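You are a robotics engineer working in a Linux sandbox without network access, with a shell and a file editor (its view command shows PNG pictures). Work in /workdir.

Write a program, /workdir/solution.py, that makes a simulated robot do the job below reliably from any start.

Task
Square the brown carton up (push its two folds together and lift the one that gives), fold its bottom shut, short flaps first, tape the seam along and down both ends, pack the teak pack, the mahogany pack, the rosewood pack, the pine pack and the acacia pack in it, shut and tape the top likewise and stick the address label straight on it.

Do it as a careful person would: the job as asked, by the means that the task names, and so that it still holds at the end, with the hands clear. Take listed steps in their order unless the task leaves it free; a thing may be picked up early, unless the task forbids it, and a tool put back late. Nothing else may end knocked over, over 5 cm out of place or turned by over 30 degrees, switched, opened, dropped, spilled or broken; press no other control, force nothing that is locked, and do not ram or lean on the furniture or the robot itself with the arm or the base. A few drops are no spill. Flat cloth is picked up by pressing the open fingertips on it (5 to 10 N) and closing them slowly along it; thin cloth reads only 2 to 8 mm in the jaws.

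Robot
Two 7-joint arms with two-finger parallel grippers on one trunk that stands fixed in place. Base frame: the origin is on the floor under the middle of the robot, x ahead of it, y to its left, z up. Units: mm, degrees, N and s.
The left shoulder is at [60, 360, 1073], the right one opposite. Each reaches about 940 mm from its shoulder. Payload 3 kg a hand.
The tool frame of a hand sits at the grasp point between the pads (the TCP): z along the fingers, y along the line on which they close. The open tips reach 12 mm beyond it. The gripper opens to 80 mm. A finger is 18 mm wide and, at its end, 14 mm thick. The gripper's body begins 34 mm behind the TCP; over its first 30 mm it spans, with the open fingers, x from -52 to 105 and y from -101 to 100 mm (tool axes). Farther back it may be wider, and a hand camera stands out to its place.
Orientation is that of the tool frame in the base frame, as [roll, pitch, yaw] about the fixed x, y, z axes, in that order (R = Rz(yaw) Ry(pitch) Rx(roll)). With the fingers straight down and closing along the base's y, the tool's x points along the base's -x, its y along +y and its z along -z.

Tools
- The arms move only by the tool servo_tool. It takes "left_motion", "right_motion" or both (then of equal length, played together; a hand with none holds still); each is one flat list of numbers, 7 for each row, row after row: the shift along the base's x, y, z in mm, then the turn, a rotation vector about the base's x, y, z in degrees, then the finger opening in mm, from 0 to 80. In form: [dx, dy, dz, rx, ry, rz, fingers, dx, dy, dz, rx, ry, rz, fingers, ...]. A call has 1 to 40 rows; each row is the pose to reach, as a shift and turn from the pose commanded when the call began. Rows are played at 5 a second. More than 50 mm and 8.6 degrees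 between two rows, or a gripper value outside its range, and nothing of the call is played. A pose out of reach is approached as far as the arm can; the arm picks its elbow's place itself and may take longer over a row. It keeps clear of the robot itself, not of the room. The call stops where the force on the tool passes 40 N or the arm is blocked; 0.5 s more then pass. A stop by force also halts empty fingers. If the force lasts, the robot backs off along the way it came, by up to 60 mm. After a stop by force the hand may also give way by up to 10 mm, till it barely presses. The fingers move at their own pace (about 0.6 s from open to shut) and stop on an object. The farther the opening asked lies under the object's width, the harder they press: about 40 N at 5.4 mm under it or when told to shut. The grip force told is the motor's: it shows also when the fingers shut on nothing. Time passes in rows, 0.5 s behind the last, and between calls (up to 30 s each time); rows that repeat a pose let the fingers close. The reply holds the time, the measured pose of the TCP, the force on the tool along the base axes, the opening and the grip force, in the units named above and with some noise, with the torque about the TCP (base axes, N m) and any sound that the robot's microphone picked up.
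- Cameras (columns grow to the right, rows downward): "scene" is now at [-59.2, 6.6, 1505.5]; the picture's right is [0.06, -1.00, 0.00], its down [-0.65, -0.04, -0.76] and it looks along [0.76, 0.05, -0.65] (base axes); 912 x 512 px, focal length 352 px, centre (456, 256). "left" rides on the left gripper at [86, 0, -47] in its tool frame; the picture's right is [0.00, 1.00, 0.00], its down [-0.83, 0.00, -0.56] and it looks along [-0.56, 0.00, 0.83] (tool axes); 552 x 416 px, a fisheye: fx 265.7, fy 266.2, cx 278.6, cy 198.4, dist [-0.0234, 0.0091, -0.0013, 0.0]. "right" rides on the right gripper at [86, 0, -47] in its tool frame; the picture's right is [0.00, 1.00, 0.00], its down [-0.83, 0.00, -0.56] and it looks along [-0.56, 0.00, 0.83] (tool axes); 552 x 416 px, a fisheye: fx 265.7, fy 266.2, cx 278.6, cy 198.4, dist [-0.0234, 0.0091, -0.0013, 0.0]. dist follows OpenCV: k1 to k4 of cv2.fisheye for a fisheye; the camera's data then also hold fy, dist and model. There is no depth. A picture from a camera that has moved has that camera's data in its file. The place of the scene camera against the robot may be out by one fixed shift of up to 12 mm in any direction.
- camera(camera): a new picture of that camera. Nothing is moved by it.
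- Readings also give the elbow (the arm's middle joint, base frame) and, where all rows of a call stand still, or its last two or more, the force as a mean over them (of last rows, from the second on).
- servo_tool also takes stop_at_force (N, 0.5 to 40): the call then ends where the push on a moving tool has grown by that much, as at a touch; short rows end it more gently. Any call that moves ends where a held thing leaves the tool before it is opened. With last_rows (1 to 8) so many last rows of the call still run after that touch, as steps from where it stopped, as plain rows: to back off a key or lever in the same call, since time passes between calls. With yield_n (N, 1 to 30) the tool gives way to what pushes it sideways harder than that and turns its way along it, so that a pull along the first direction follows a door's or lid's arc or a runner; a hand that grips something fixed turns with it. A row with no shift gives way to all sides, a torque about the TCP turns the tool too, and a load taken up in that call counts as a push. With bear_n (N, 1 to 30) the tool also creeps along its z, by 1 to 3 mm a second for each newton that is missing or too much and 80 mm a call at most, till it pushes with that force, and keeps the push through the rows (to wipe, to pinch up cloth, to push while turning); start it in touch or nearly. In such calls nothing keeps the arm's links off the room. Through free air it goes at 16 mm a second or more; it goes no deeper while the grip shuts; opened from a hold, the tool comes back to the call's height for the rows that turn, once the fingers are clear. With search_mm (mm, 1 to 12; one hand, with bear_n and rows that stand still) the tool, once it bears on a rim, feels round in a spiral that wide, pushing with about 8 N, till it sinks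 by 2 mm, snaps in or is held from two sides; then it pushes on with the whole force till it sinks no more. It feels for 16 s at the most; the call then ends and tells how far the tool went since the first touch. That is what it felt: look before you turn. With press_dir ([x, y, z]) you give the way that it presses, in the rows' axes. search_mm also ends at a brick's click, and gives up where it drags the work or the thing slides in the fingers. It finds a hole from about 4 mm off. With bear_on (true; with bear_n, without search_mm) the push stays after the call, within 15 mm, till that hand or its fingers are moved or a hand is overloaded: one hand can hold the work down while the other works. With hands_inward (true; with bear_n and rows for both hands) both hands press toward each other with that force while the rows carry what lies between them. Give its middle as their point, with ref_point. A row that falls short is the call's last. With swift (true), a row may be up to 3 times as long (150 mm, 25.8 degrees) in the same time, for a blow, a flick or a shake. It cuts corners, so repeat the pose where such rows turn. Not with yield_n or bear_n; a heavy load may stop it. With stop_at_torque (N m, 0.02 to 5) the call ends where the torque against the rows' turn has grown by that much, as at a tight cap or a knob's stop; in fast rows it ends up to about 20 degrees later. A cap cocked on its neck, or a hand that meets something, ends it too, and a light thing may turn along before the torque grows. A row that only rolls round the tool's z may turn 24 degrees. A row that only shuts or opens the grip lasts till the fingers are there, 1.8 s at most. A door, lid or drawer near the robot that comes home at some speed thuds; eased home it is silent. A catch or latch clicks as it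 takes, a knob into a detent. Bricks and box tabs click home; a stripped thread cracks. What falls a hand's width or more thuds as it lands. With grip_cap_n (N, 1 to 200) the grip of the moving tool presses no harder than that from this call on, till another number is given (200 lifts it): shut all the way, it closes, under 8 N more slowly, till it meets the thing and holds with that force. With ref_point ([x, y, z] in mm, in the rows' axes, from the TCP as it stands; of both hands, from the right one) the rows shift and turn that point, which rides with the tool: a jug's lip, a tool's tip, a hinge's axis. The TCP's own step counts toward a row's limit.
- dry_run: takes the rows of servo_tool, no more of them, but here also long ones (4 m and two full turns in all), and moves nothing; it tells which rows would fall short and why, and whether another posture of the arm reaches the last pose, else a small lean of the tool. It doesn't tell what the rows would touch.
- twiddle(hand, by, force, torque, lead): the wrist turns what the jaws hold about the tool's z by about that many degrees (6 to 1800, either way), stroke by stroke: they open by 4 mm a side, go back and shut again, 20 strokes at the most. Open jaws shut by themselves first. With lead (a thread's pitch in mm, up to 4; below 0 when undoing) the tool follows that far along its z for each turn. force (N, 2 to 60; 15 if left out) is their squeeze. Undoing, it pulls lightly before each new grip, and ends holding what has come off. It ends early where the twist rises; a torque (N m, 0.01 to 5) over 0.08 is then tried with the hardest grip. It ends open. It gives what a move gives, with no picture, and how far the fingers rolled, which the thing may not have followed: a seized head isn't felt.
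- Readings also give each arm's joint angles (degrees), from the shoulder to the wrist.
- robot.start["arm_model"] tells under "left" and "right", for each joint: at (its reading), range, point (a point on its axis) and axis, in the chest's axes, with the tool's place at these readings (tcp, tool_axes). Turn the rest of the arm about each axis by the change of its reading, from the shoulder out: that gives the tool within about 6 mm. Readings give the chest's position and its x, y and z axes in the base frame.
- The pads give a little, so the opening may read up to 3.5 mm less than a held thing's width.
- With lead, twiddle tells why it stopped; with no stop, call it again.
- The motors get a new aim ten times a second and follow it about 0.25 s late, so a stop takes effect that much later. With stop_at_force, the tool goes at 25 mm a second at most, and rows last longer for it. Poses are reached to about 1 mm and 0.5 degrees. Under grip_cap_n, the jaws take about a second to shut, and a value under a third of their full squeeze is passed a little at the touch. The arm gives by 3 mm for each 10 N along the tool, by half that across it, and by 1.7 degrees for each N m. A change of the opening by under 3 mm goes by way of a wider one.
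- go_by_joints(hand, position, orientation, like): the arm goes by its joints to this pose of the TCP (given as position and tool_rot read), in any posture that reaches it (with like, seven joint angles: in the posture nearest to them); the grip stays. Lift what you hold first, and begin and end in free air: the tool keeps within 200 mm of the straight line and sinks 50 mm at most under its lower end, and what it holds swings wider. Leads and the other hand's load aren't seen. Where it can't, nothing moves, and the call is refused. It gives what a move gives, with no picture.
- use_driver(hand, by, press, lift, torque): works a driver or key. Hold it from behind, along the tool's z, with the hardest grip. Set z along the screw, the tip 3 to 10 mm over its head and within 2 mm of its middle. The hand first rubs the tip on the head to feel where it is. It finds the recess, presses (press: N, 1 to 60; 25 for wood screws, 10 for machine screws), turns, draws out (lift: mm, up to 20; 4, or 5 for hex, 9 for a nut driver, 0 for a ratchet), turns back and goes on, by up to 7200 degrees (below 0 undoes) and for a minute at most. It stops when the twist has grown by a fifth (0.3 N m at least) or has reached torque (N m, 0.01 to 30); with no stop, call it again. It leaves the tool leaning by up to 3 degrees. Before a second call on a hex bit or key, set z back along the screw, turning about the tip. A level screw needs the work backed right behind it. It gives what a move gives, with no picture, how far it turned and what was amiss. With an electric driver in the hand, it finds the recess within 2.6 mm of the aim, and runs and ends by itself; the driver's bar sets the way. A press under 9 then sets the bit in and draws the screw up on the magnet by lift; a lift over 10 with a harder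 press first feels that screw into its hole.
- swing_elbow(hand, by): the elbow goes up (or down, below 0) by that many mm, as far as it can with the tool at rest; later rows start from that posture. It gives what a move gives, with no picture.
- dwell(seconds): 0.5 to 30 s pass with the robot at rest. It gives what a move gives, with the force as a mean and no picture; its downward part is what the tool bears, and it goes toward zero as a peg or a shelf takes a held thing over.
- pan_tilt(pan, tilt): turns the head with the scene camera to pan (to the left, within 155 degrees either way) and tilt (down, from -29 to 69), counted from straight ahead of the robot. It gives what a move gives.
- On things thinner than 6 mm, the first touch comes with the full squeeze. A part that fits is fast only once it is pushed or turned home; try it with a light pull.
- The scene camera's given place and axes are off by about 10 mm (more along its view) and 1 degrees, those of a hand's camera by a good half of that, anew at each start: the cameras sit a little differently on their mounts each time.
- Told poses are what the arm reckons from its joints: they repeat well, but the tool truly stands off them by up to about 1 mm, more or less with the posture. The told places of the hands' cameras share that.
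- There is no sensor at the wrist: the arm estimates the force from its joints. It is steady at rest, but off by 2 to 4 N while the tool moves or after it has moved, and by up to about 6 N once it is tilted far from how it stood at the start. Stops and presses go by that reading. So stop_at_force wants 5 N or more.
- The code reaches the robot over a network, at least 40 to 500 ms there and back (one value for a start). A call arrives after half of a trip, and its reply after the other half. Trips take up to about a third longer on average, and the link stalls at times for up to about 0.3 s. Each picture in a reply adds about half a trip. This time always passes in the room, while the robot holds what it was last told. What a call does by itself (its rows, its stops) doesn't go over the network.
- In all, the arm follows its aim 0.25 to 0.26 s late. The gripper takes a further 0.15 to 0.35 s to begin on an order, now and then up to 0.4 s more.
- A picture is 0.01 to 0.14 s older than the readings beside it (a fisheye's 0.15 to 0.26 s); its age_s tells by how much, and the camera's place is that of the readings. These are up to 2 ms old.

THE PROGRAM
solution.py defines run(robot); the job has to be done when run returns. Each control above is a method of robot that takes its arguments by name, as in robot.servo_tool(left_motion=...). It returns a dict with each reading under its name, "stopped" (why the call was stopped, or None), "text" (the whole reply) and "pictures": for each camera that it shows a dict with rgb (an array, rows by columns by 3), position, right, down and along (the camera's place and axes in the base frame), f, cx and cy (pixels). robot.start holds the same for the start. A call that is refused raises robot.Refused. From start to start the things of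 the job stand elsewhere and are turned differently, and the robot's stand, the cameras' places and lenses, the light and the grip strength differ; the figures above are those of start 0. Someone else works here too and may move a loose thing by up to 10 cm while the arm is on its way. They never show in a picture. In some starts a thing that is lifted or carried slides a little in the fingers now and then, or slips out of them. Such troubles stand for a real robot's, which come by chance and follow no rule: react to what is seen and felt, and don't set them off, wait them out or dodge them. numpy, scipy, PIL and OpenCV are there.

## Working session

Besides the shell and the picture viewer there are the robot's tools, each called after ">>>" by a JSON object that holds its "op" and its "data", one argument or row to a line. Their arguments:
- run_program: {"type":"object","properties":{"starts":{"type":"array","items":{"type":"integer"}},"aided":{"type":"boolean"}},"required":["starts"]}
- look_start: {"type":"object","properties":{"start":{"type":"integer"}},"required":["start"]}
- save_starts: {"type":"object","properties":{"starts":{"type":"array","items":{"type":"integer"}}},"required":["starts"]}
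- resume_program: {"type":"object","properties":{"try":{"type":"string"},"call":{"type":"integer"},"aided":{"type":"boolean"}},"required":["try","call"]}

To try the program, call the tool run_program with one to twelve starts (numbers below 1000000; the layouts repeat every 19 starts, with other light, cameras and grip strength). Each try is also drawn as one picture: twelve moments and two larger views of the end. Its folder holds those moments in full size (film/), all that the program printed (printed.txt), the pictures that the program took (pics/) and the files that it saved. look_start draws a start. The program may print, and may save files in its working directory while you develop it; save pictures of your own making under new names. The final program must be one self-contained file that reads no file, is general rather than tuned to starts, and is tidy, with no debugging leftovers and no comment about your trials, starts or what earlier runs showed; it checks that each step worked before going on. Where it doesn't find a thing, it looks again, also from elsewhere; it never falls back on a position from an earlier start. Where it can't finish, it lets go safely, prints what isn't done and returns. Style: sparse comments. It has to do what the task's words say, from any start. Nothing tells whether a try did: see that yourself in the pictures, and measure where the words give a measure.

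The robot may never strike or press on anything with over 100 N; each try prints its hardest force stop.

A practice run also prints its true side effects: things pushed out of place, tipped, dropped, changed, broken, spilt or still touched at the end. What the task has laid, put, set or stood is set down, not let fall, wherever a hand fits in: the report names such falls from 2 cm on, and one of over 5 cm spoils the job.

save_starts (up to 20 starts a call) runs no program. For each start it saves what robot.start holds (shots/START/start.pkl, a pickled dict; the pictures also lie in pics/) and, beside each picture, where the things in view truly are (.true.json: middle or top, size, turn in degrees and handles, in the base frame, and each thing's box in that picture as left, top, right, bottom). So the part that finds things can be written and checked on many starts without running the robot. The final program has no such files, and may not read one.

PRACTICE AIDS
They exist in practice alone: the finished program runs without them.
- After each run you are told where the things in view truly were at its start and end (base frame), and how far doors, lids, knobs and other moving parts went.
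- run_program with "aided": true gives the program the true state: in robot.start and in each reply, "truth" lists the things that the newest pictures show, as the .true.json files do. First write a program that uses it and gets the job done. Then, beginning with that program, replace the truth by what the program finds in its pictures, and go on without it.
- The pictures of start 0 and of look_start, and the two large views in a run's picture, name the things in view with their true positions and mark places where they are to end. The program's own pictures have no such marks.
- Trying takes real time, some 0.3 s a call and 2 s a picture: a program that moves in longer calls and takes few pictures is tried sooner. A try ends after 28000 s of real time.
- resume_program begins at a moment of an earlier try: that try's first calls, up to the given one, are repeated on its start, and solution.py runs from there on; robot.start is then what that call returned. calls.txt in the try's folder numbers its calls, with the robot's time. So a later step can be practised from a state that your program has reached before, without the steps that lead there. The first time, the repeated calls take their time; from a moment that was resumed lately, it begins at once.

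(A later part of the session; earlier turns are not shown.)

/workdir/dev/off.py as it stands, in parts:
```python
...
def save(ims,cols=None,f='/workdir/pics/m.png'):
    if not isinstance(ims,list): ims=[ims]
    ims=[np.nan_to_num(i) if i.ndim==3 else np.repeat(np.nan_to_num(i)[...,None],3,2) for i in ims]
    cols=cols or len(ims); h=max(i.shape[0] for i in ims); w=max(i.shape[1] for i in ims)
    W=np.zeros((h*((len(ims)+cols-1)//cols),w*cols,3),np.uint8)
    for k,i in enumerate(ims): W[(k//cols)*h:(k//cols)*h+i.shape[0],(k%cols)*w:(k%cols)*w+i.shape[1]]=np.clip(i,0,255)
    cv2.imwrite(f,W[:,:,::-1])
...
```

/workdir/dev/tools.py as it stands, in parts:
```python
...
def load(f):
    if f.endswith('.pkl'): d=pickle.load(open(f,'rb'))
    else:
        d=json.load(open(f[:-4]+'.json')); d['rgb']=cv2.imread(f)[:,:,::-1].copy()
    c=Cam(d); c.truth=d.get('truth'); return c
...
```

View /workdir/runs/077_start551/film.png

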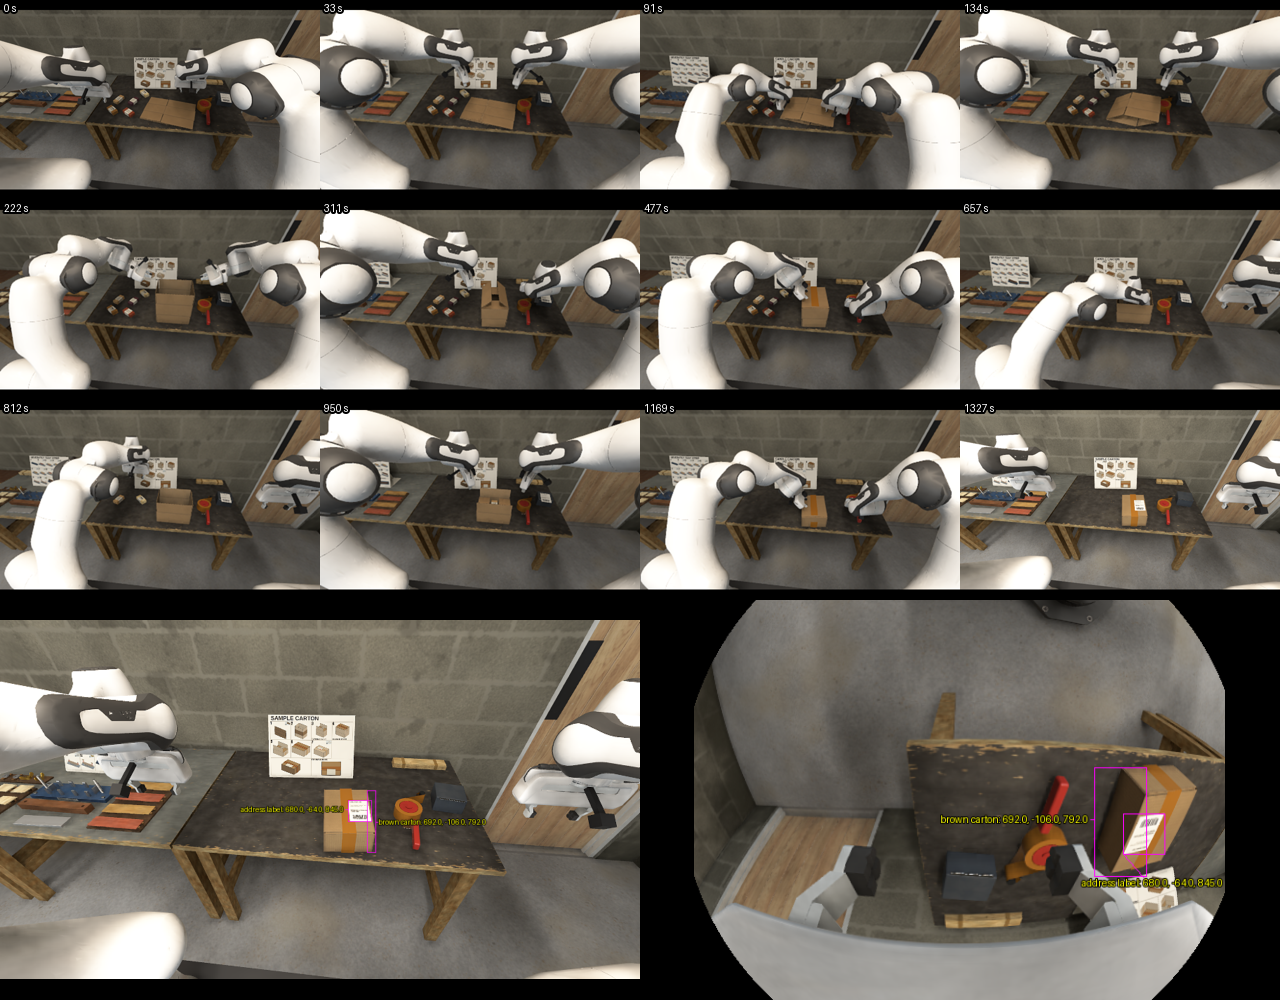

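```bash
cd /workdir; python3 - <<'E'
from PIL import Image, ImageDraw
import glob
ds=sorted(glob.glob('runs/077_start*'))
W,H=460,346
M=Image.new('RGB',(W*4,H*3))
for i,d in enumerate(ds):
    f=sorted(glob.glob(d+'/pics/*.png'),key=lambda s:int(s.split('/')[-1].split('_')[0]))[-1]
    im=Image.open(f).convert('RGB').resize((W,H)); ImageDraw.Draw(im).text((5,5),d[-3:]+' '+f.split('/')[-1],fill=(255,255,0))
    M.paste(im,(W*(i%4),H*(i//4)))
M.save('dev/m077_last.png')
M=Image.new('RGB',(400*4,300*3))
for i,d in enumerate(ds):
    im=Image.open(d+'/film.png').convert('RGB').crop((200,700,520,940)).resize((400,300),Image.LANCZOS)
    ImageDraw.Draw(im).text((5,5),d[-3:],fill=(255,255,0))
    M.paste(im,(400*(i%4),300*(i//4)))
M.save('dev/m077_end.png')
E
grep -n "print(" solution.py
```

```text
534:def footprint(name, at, yaw, shape='lying', *_):
738:        return [p for name, pose in self.seen.items() if name not in but for p in footprint(name, *pose)]
743:        others = self.others() + footprint('tape gun', gun.at + self.gun_shift(gun, []), *gun[1:])
1006:        tall = footprint('label', *self.seen['label']) + walls
1013:            crowded = max(0, 5 - room(footprint('tape gun', gun.at + d, *gun[1:]), tall)) * d.any()
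1124:            tall = footprint('label', *self.seen['label']) + self.box.base
1630:            print(f'Stopped: {why}. Not done:', '; '.join(name for name, *_ in steps[k:]))
1632:    print('The carton is packed, taped and labelled.')
```

View /workdir/dev/m077_last.png

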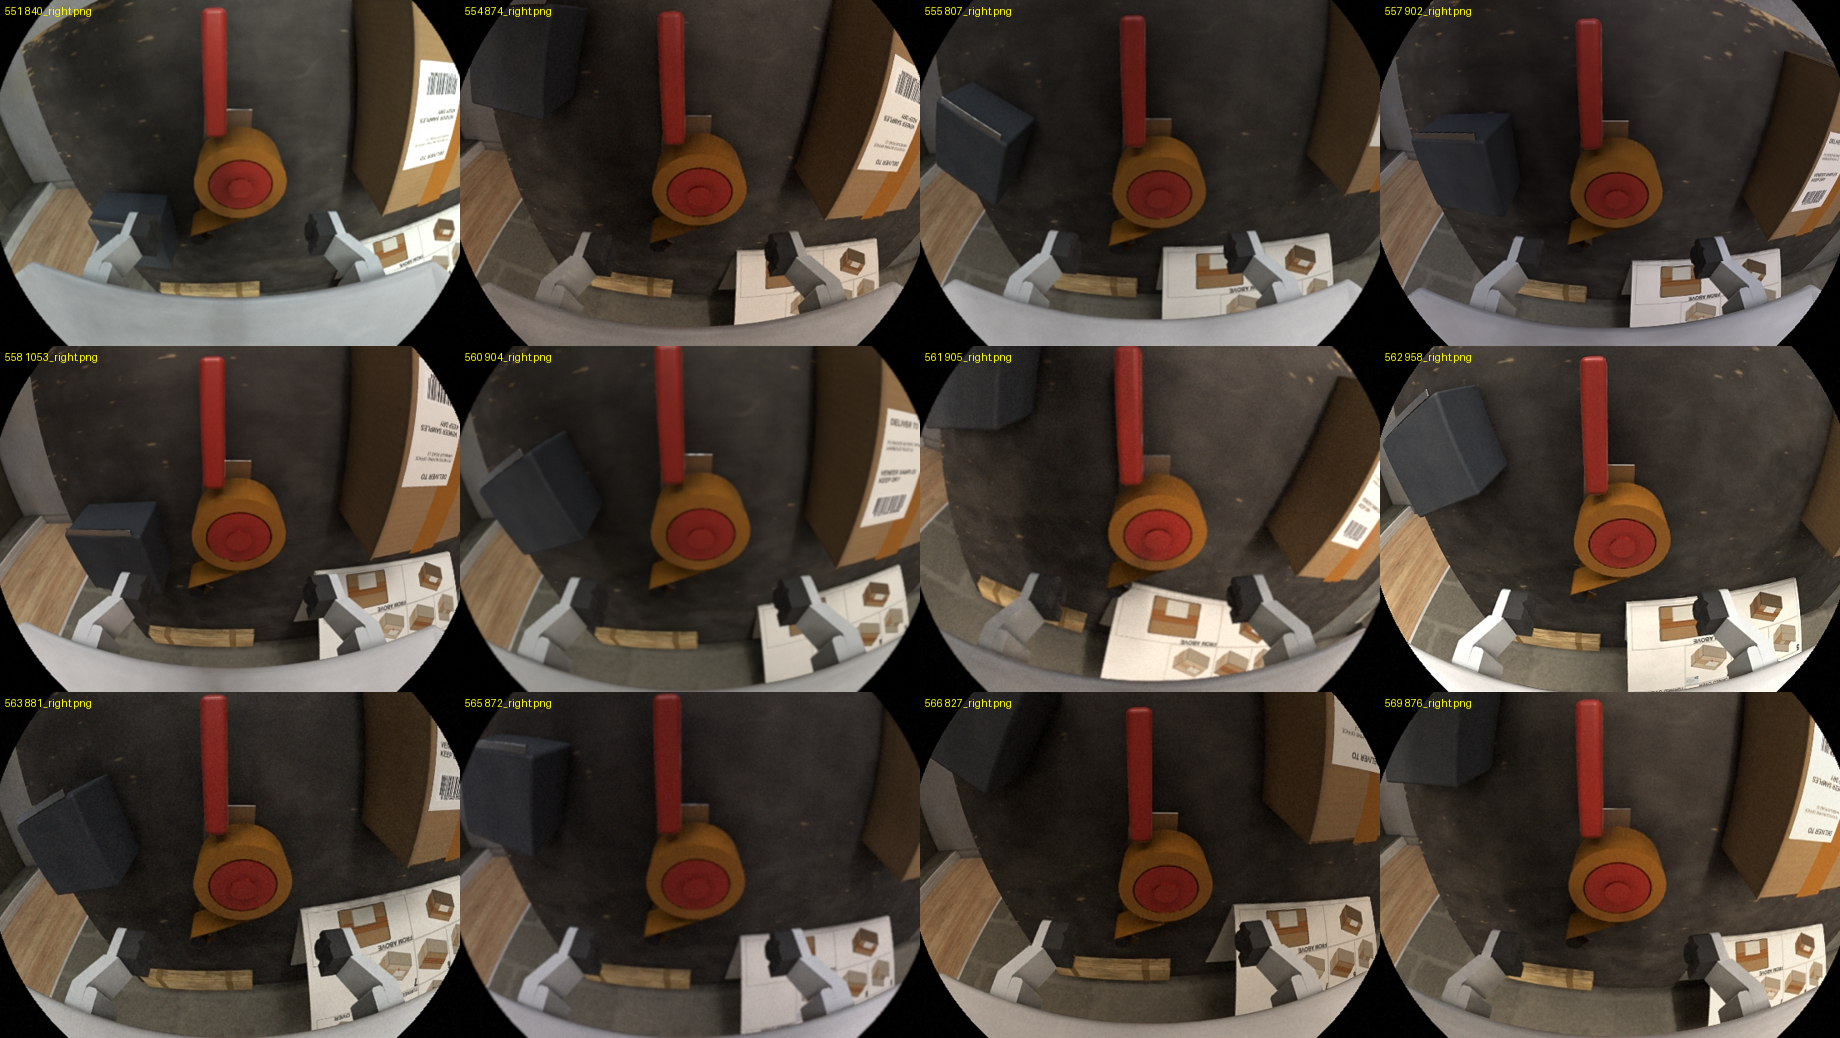

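View /workdir/dev/m077_end.png

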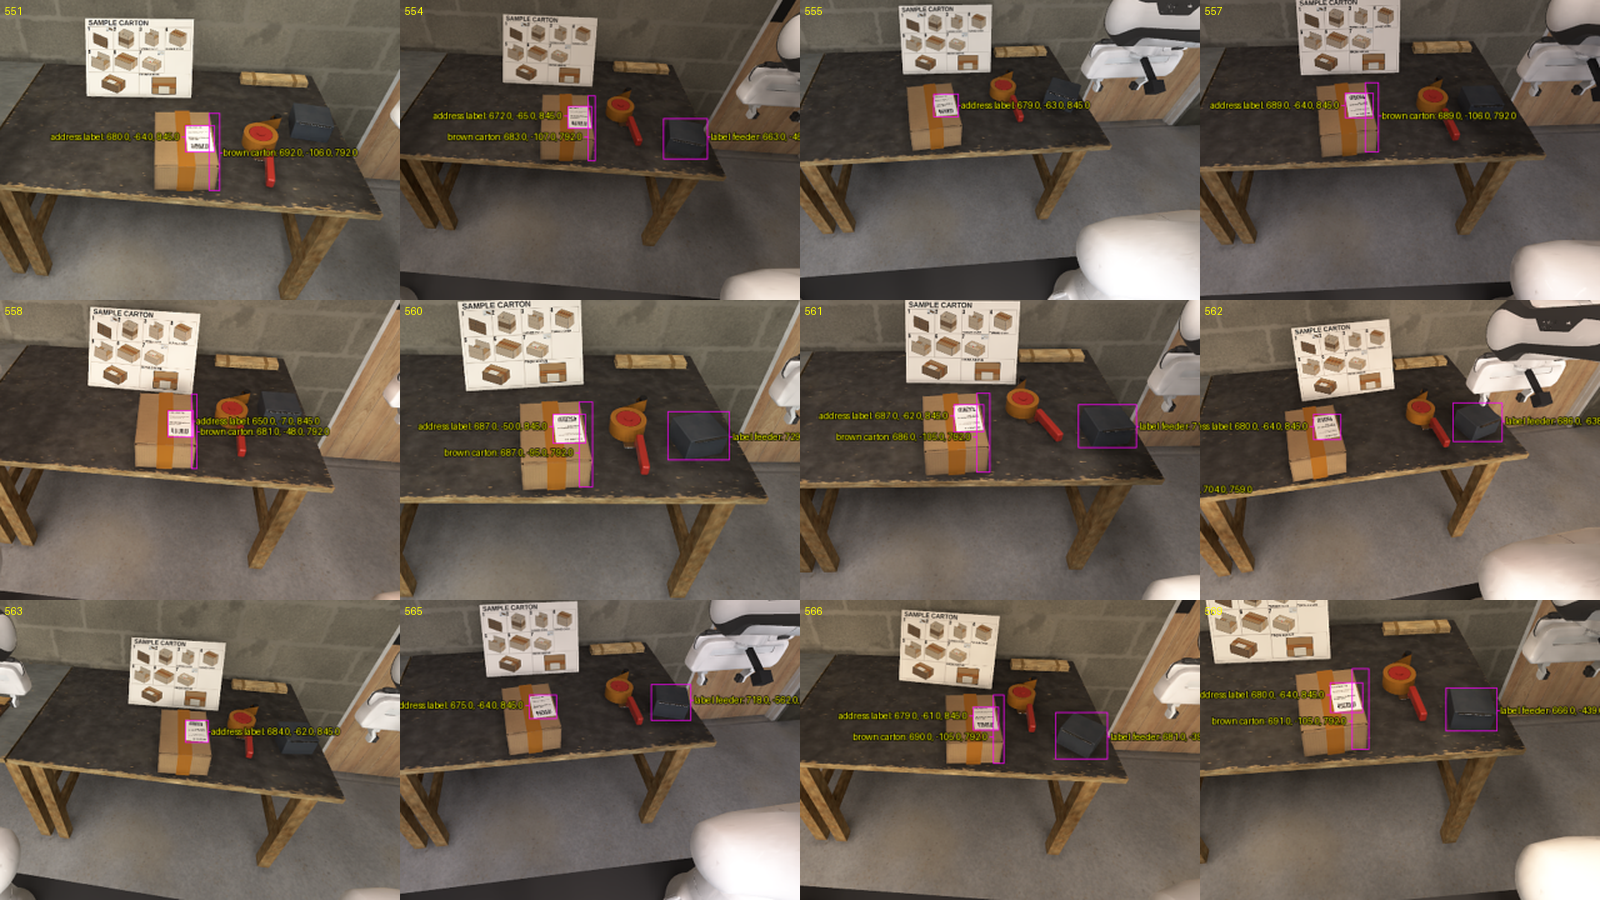

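```bash
cd /workdir; python3 - <<'E'
import glob,json,numpy as np
for d in sorted(glob.glob('runs/077_start*')):
    fs=sorted(glob.glob(d+'/pics/*.json'),key=lambda s:int(s.split('/')[-1].split('_')[0]))
    out=[]
    prev=None
    s=''
    for f in fs:
        j=json.load(open(f)); n=f.split('/')[-1][:-5]; cam=n.split('_')[1]
        s+=cam[0]
    print(d[-3:],s)
print(json.load(open(fs[-1])))
E
sed -n 1590,1632p solution.py; grep -n "def \|^class " solution.py | sed -n 60,200p
```

```text
551 lsrslrlrlrlrlrlrlrlrlrlrlrlrlrlrlrrrlrlrrrlrlrlrlrllllrllllrllllrllllllrllllrlrlrlrrrlrlrrrlrrlrr
554 lsrslrlrlrlrlrlrlrlrlrlrlrlrlrrlrrrrlrlrrrlrlrlrlrllllrllllrllllllrllllllrllllrlrlrlrlrrrlrlrrrlrrlrr
555 lsrslrlrlrlrlrlrlrlrlrlrlrlrlrrrlrlrrrlrlrlrlrllllrllllrllllrllllllrllllrlrlrlrrrlrlrrrlrrlrr
557 lsrslrlrlrlrlrlrlrlrlrlrlrlrlrrlrrrrrlrlrrrlrlrlrlrllllrllllrlllrlrllllrllllrllllrlrlrlrlrrrlrlrrrlrrlrrr
558 lsrslrlrlrlrlrlrlrlrlrlrlrlrlrrrlrlrrrrlrlrlrlrlllrllllllrlllllllrllllrllllllrlllllrllllrlrllllrlllllrrllllllrlrlrlrlrrrrlrlrrrlrrlrr
560 lsrslrlrlrlrlrlrlrlrlrlrlrlrlrrrrlrlrrrlrlrlrlrlllrllllllrllllrlrllllllrllllllrllllrlrlrlrlrrrlrlrrrlrrlrr
561 lsrslrlrlrlrlrlrlrlrlrlrlrlrlrrrrlrlrrrlrlrlrlrllllrllllllrllllllrlrrrlrlrrrrlrllllrlrlrlrlrrrlrlrrrlrrlrr
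562 lsrslrlrlrlrlrlrlrlrlrlrlrlrlrrrlrrlrlrrrrlrlrlrlrllllllrllllrlllrlrllllrlrrrrrrrrlrllllllrlrlrlrlrrrlrlrrrlrrlrr
563 lsrslrlrlrlrlrlrlrlrlrlrlrlrlrrrrlrlrrrlrlrlrlrllllrllllrllllllrllllllrlllrrllllllrlrlrlrrrlrlrrrlrrlrr
565 lsrslrlrlrlrlrlrlrlrlrlrlrlrlrrrrlrlrrrlrlrlrlrllllrllllrlrllllllrllllllrllllrlrlrlrlrrrlrlrrrlrrlrr
566 lsrslrlrlrlrlrlrlrlrlrlrlrlrlrrrlrlrrrlrlrlrlrllllrllllrllllrllllrllllllrlrlrlrlrrrlrlrrrlrrlrr
569 lsrslrlrlrlrlrlrlrlrlrlrlrlrlrrrrlrlrrrlrlrlrlrllllrllllrllllrlrllllllrllllllrlrlrlrlrrrlrlrrrlrrlrr
{'position': [690.3, -255.9, 976.2], 'right': [-0.0805, 0.9967, -0.0014], 'down': [0.8243, 0.0674, 0.5621], 'along': [0.5603, 0.044, -0.827], 'f': 265.7, 'cx': 278.6, 'cy': 198.4, 'fy': 266.2, 'dist': [-0.0234, 0.0091, -0.0013, 0.0], 'model': 'fisheye', 'age_s': 0.184}
        self.pinch = fingers(*found)
        b.reach(940, right=over(*found, 80, 130, 26, 75))
        b.mv('right', over(*found, 80, 60, 26, 38), scoop(-10, back=35), step=25)
        b.mv('right', scoop(-10), step=8, hold=1)
        b.mv('right', *map(scoop, range(-5, 41, 5)),
             *[scoop(42, opening) for opening in (26, 20, 20, 14, 14, 9, 9, 4, 4, 4, 0)], hold=3)
        b.mv('right', over(*found, 42, 26, 0, 38), over(*found, 50, 48, 0, 38), over(*found, 60, 110, 0, 38), step=6)
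        b.mv('right', over(*found, 60, 200, 0, 75))

    def lay_label(self, box):
        """Lays the label on a long flap and holds it down with one finger while the other comes off the glue."""
        b, (side, skew) = self.b, self.pinch
        u, middle = box.s * side, box.top - box.n * 43 + box.s * 40 * ramp(b.span('right', box.c), 710, 755)

        def lay(t, z=0, opening=0):
            crease = middle + u * (52 - 2 * THIRD * cos(t)) + Z * (2 * THIRD * sin(t) + z)
            return label_grip(crease + (Z * sin(85) - u * cos(85)) * (THIRD - 13), u, 85, side, skew, opening)

        def peel(a, opening, pull=0):
            pitch = lerp(a, [13, 85], [96, 85])
            tip = middle + u * (52 - 2 * THIRD - 26 * cos(a)) + Z * (level + 26 * sin(a))
            return label_grip(tip + (u * sin(pitch) + Z * cos(pitch)) * (opening / 2 - pull),
                              u, pitch, side, skew, opening)

        b.reach(995, right=lay(85, 25))
        b.mv('right', *map(lay, (85, 78, 70, 62, 54, 46, 38, 30, 22, 14, 7, 0)), step=5, hold=1)
        level = 5 - self.bear(lay(0, 2.5), Z, 2.5)
        b.mv('right', *[peel(85, opening) for opening in range(4, 37, 4)],
             *[peel(a, 36) for a in (85, 85, *range(76, 12, -9))])
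        level -= self.bear(peel(13, 36), Z, 3.5)
        b.mv('right', *[peel(13, opening, opening - 36) for opening in range(40, 81, 4)], hold=3)
        b.mv('right', up(b.aim['right'], 50), step=10)


def run(robot):
    job = Job(robot)
    steps = job.steps()
    for k, (_, step, *arguments) in enumerate(steps):
        why = job.attempt(step, *arguments)
        if why:
            print(f'Stopped: {why}. Not done:', '; '.join(name for name, *_ in steps[k:]))
            return
    print('The carton is packed, taped and labelled.')
342:def brightened(cam, fix, card_at):
349:def hue(a0, b0, spread, least):
370:class Part:
373:    def __init__(self, colour, at, size, heights, shifts=0, disc=False, solid=False):
380:    def depth(self, u, v):
385:    def outline(self, eye):
398:def search(cams, parts, at, within, yaws, res=3.):
406:    def hull(k, shifts):
426:def refine(cams, parts, at, yaw):
460:def find(cams, look, at, within):
474:def find_any(cams, looks, at, within):
478:def best(finds):
493:def banded(wood, width, height, light='', solid=True):
498:def wheel(u, z, radius):
527:def lying(*angles):
534:def footprint(name, at, yaw, shape='lying', *_):
542:def on_gun(gun, u, v, z):
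546:class Box:
549:    def __init__(self, c, yaw, hinge):
556:    def facing(self, yaw):
560:def seam_hold(box, h):
566:def side_hold(box, h, out=0):
571:def at_fold(tip, e, side, tilt, ahead, opening):
576:def gun_grip(u, w, at, opening=0):
581:def gun_pick(gun):
585:def label_grip(tip, u, pitch, side, skew, opening=0):
598:class Job:
599:    def __init__(self, robot):
604:    def steps(self):
605:        def seal(end, bend):
626:    def attempt(self, step, *arguments):
636:    def withdraw(self):
658:    def take_stock(self):
672:        def cams(h): return [Cam(p, b.mount[h], b.card.get(h)) for p in pics[h]]
690:    def survey(self, *looks):
702:    def locate(self, name, hover, z):
715:    def see_carton(self, look, at, z):
729:    def see_box(self, half=BASE):
737:    def others(self, *but):
740:    def choose_place(self, turns=range(0, 180, 20)):
745:        def cost(c):
752:    def square(self):
765:    def finger_room(self, at, yaw, openings):
767:        def cost(choice):
773:    def squeeze_folds(self, o, yaw):
778:        def hands(t, pre, right_pre=None):
795:    def lift_fold(self, o, yaw, rest):
801:        def foot(t): return -120 - 170 * (cos(first) - cos(min(t, 75)))
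803:        def left(t, pre):
809:        def corner(at, t, rock, pre, down):
819:        def right(t, pre=1., down=None):
842:    def roll(self, middle, yaw, grip, to):
846:        def hands(pre, Q=np.eye(3), d=0):
853:        def held():
873:    def stand_up(self):
879:    def lay_down(self):
884:    def set_upright(self):
891:    def swing(self, yaw, to=None):
911:    def centre(self):
915:    def spin(self, yaw):
927:                def hands(pre, t=0., lift=0):
947:    def fold_short(self, most, push, wait):
951:        def hands(a, h):
955:        def both(path, **options): b.both([hands(*p) for p in path], **options)
957:        def touch(t):
974:    def fold_long(self):
977:        def hands(t, pre, d=58):
986:        def both(path, **options): b.both([hands(*p) for p in path], **options)
997:    def lean(self, h, at):
1001:    def awry(self, gun):
1004:    def gun_shift(self, gun, walls):
1009:        def cost(d):
1017:    def see_gun(self):
1018:        def behind(at, yaw):
1024:    def slide_gun(self, gun, by):
1029:        def free(turn):
1041:    def roomy(self, gun):
1044:    def gun_spot(self, shape):
1047:    def on_handle(self, gun, u, to, turn):
1053:    def grip_gun(self, pose, cap=200):
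1063:    def put_gun(self, pose, gun):
1072:    def turn_gun(self, gun):
1083:    def flip_gun(self, gun):
1101:    def tip_gun(self, gun):
1106:        def hand(at, yaw, t):
1119:    def ready_gun(self):
1138:    def bear(self, pose, normal, give):
1149:    def lay_strip(self, box, roller, begin, whole):
1179:    def tape(self, whole):
1185:        def roller(a, z, lean):
1218:    def taped(self, box, begin):
1228:    def tidy(self):
1239:    def pack_grip(self, h, at, yaw):
1243:    def hand_room(self, h, at, facing, more=0):
1248:    def pack_room(self, h, at, yaw, more=0):
1251:    def box_place(self, keep_free, others, h=None):
1263:    def plan_pack(self, wood):
1286:    def draws(self, h, at):
1306:    def draw_in(self, h, pack, to, R):
1312:        def tip(p, z): return p - out * short + Z * (PACK + z) - R @ A(-9 * np.sign(R[2, 0]), 0, 12), R, 6
1320:    def shunt(self, wood):
1329:    def topple(self, h, wood):
1334:        def free(side):
1342:        def tip(t, z=-2.5):
1354:    def see_pack(self, h, wood):
1355:        def afar(at, _):
1362:    def pack(self, wood):
1393:    def move_pack(self, h, wood):
1409:    def inside(self, h, a, z, opening=None, off=ACROSS, lean=0):
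1416:    def enter(self, h, opening=None):
1422:    def stow(self, h, wood, pick):
1436:    def stack(self):
1439:    def free_ends(self, h):
1442:    def deposit(self, h, lag=0):
1459:    def shove(self, h, end, reach, off, z):
1470:    def see_inside(self, h, wood):
1480:    def arrange(self, h, wood, laid=None):
1514:    def draw_back(self, h, a, off, z):
1525:    def regrip(self, h, a, off, z, lag):
1540:    def label(self):
1556:        def dab(a, w, z):
1565:    def take_label(self):
1569:        def fingers(at, yaw):
1575:        def over(at, yaw, back, z, opening, pitch):
1579:        def scoop(a, opening=26, back=0):
1599:    def lay_label(self, box):
1604:        def lay(t, z=0, opening=0):
1608:        def peel(a, opening, pull=0):
1624:def run(robot):
```

```bash
cd /workdir; cat > dev/mont_pack.py <<'E'
import sys,glob
from PIL import Image, ImageDraw
d,a,b,out=sys.argv[1],int(sys.argv[2]),int(sys.argv[3]),sys.argv[4]
fs=sorted(glob.glob(d+'/pics/*.png'),key=lambda s:(int(s.split('/')[-1].split('_')[0]),s))[a:b]
W,H,C=200,150,10
M=Image.new('RGB',(W*C,H*((len(fs)+C-1)//C)))
for i,f in enumerate(fs):
    im=Image.open(f).convert('RGB').resize((W,H),Image.LANCZOS); ImageDraw.Draw(im).text((3,3),f.split('/')[-1][:-4],fill=(255,255,0))
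    M.paste(im,(W*(i%C),H*(i//C)))
M.save(out)
E
python3 dev/mont_pack.py runs/077_start558 44 114 dev/m558.png; python3 dev/mont_pack.py runs/077_start562 28 98 dev/m562.png; sed -n 1354,1540p solution.py
```

```text
    def see_pack(self, h, wood):
        def afar(at, _):
            return {h: eye_pose(self.b.nearer(h, at + Z * 310, min(660, self.b.span(h, at) - 110)),
                                bearing(at - self.b.shoulder[h]), 0)}

        self.b.park(*set(HANDS) - {h})
        return self.locate(wood, afar, 985)

    def pack(self, wood):
        b = self.b
        self.see_box()
        if wood in self.lifted:
            self.arrange(min(HANDS, key=lambda h: b.span(h, self.box.c)), wood)
            if wood in self.seen:
                self.see_pack(min(HANDS, key=lambda h: b.span(h, self.seen[wood].at)), wood)
        for _ in range(10):
            if wood not in self.seen:
                return
            before, plan = self.seen[wood], self.plan_pack(wood)
            if not plan:
                self.shunt(wood)
                continue
            h, draw, c = plan
            if norm(c - self.box.c):
                self.swing(90, c)
                continue
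            found = self.see_pack(h, wood)
            if norm(found.at - before.at) > 8 or found.shape != before.shape:
                continue
            if found.shape in STANDING:
                self.topple(h, wood)
            elif draw is None:
                self.move_pack(h, wood)
            else:
                self.draw_in(h, found, *draw)
                self.seen[wood] = found._replace(at=draw[0])
                self.see_pack(h, wood)
        raise Trouble(f"the {wood} pack doesn't come within reach")

    def move_pack(self, h, wood):
        b, (at, yaw, *_) = self.b, self.seen[wood]
        pick = self.pack_grip(h, at, yaw)
        b.reach(975, **{h: up(pick, 100)})
        found = find([b.shoot(h)], LOOKS[wood], at, 130)
        self.seen[wood] = found or self.seen[wood]
        if found and norm(found.at - at) < 12 and abs(wrap(found.yaw - yaw, 180)) < 10:
            pick = turned(pick, at, rot(Z, wrap(found.yaw - yaw, 180)), found.at - at)
            b.mv(h, up(pick, 30))
            b.mv(h, pick, hold=1, stop_at_force=15)
            b.grip(h, 0, hold=3)
            expect(41 < b.gap(h) < 50, f"the {wood} pack isn't between the fingers")
            self.lifted.add(wood)
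            b.mv(h, up(pick, 50)[:2], step=12)
            self.stow(h, wood, pick[:2])

    def inside(self, h, a, z, opening=None, off=ACROSS, lean=0):
        """The hand in the open carton, by a toward the end that is farther from its arm."""
        box = self.box.facing(90)
        inward = box.s * INWARD[h]
        R = frame(-Z + inward * sin(lerp(a, [17, 26], [0, 8])) - box.n * sin(lean), -box.n)
        return box.c + box.n * off + inward * a + Z * z, R, opening

    def enter(self, h, opening=None):
        inside = functools.partial(self.inside, h)
        self.b.reach(975, **{h: inside(0, 215, opening, off=12, lean=6)})
        self.b.mv(h, inside(0, 146, off=12, lean=6), inside(0, 146, off=33, lean=6),
                  inside(0, 118, off=31, lean=3), step=5, stop_at_force=12)

    def stow(self, h, wood, pick):
        b = self.b
        try:
            self.enter(h)
        except Trouble:
            if b.holds(h):
                b.reach(975, **{h: up(pick, 30)})
                b.mv(h, pick, step=8, hold=1)
                b.grip(h, 66)
            else:
                self.seen[wood] = self.seen[wood]._replace(at=(b.pos(h) * .7 + pick[0] * .3) * FLAT + Z * TABLE)
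            raise
        self.arrange(h, wood, self.deposit(h))

    def stack(self):
        return max((top for a, top in self.packed if abs(a) < 44), default=0)

    def free_ends(self, h):
        return [end * INWARD[h] for end in (-1, 1) if not self.stack() and all(a * end < 44 for a, _ in self.packed)]

    def deposit(self, h, lag=0):
        """Two packs go to the ends, the others on a stack between them: that leaves the short flaps room to bend."""
        off = np.clip(ACROSS - lag, *PLAY)
        b, inside = self.b, functools.partial(self.inside, h, off=off)
        end = next(iter(self.free_ends(h)), 0)
        a, low = (0, 26, -21)[end], max(34, FLOOR + 25 + self.stack())
        with contextlib.suppress(Trouble):
            b.mv(h, inside(0, max(70, low + 12)), inside(a, low + 12), step=12, hold=1)
            b.mv(h, inside(a, low), step=4, hold=1)
        held = b.holds(h)
        b.grip(h, 58)
        if end and held:
            b.mv(h, inside(a, 55))
            self.shove(h, end, 73, np.clip(off + lag, *PLAY), 34)
        b.mv(h, inside(0, b.aim[h][0][2] - TABLE + 2), inside(0, 235), step=30)
        return Found(inside(95 * end, 0)[0], self.box.yaw + 90, self.stack() + PACK, held)

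    def shove(self, h, end, reach, off, z):
        """Pushes a pack toward an end with a finger's back, so far from the middle."""
        b, inside = self.b, functools.partial(self.inside, h, off=off)
        back, on = (-19, min(17, reach - 14)) if end > 0 else (26, -min(19, reach - 14))
        with contextlib.suppress(Trouble):
            b.mv(h, inside(back, z + 21, 0), step=20, hold=2)
            b.mv(h, inside(back, z), inside(on, z), step=8)
            b.mv(h, *[inside(on, z, np.clip(2 * (reach - 14 - abs(on)), 0, opening))
                      for opening in (20, 40, 60, 72, 80)], hold=2)
        b.mv(h, inside(0, z + 2, min(60, b.aim[h][2])))

    def see_inside(self, h, wood):
        b, box, over = self.b, self.box.facing(90), self.inside(h, 0, 235, 80)
        b.park(*set(HANDS) - {h})
        if norm(b.aim[h][0] - over[0]) > 5:
            b.reach(975, **{h: over})
        floor = plane(box.c + Z * 7, box.s, box.n, range(-115, 116, 5), range(-20, 81, 5))
        found = find([brightened(b.shoot(h), b.mount[h], floor)], PACKED[wood], box.c, (70, 105))
        if found and all(abs((found.at - box.c) @ box.s - a) > 15 or top != found.shape for a, top in self.packed):
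            return found

    def arrange(self, h, wood, laid=None):
        """Looks for a pack in the carton and sets it right if the hand gets at it; laid is where it was let go of."""
        b, box, inside = self.b, self.box.facing(90), functools.partial(self.inside, h)
        inward = box.s * INWARD[h]
        for tries in range(6, -1, -1):
            found = self.see_inside(h, wood)
            if not (found or laid):
                return
            at, yaw, top, _ = found or laid
            u, a, n = heading(yaw), (at - box.c) @ inward, (at - box.c) @ box.n
            half, end, off = 48 * abs(u @ box.s) + 23 * abs(u @ box.n), 1 if a > 0 else -1, np.clip(n, *PLAY)
            placed = abs(a) < 14 and top == self.stack() + PACK and not self.free_ends(h) and laid and laid.score
            if placed or abs(a) - half > 65 or not (found and tries):
                break
            along = a + (off - n) * (u @ inward) / (u @ box.n) if half < 42 else np.inf
            if -34 < along < 39 and abs(n - off) < 38 and top % PACK == 0:
                laid = self.regrip(h, np.clip(along, -21, 26), off, max(34, FLOOR + top - 3), n - off)
                laid = laid or found._replace(score=0)
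            elif tries > 4 and not (laid and laid.score or self.stack()) and half < 42 and top % PACK == 0:
                self.draw_back(h, a, off, 2 * FLOOR + top + 12)
                laid = found._replace(score=0)
            elif end in self.free_ends(h) or half >= 42 and not self.stack():
                fingers = patch(inside(-19 if end > 0 else 26, 0)[0], box.yaw, (14, 9))
                beside = room([patch(at, yaw, (48, 23))], [fingers]) > 2
                reach = (73 if half < 42 else 119 - 2 * half) if end in self.free_ends(h) else 26
                self.enter(h, 0)
                self.shove(h, end, reach, off, 34 if beside else FLOOR + top + 11)
                b.mv(h, inside(0, 235), step=30)
                laid = found._replace(score=0)
            else:
                break
        self.packed.append((a * INWARD[h], top))
        del self.seen[wood]

    def draw_back(self, h, a, off, z):
        """Draws a pack from an end toward the middle under one fingertip."""
        b, inside, end = self.b, functools.partial(self.inside, h, off=off), np.sign(a)
        on = np.clip(a - 47 * end, -21, 17)
        self.enter(h, 80)
        with contextlib.suppress(Trouble):
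            b.mv(h, inside(on, 118), inside(on, z + 8), step=20)
            b.mv(h, inside(on, z - 4.5), step=3, hold=1)
            b.mv(h, *[inside(-17 * end, z - 4.5, opening) for opening in range(80, 29, -10)], step=6, hold=1)
        b.mv(h, up(b.aim[h], 15), inside(0, 118), inside(0, 235), step=20)

    def regrip(self, h, a, off, z, lag):
        """Takes a pack up again, lag off its middle, and sets it down in its place."""
        b, inside = self.b, functools.partial(self.inside, h, off=off)
        self.enter(h, 80)
        with contextlib.suppress(Trouble):
            b.mv(h, inside(a, 118), inside(a, z), hold=1, stop_at_force=12)
            b.grip(h, 0, hold=3)
            expect(41 < b.gap(h) < 50, "the pack isn't between the fingers")
            b.mv(h, inside(a, max(z, FLOOR + 25 + self.stack()) + 40), step=10)
            return self.deposit(h, lag)
        b.grip(h, 80)
        b.mv(h, inside(a, 118), inside(0, 118), inside(0, 235), step=20)

    # Labelling

    def label(self):
```

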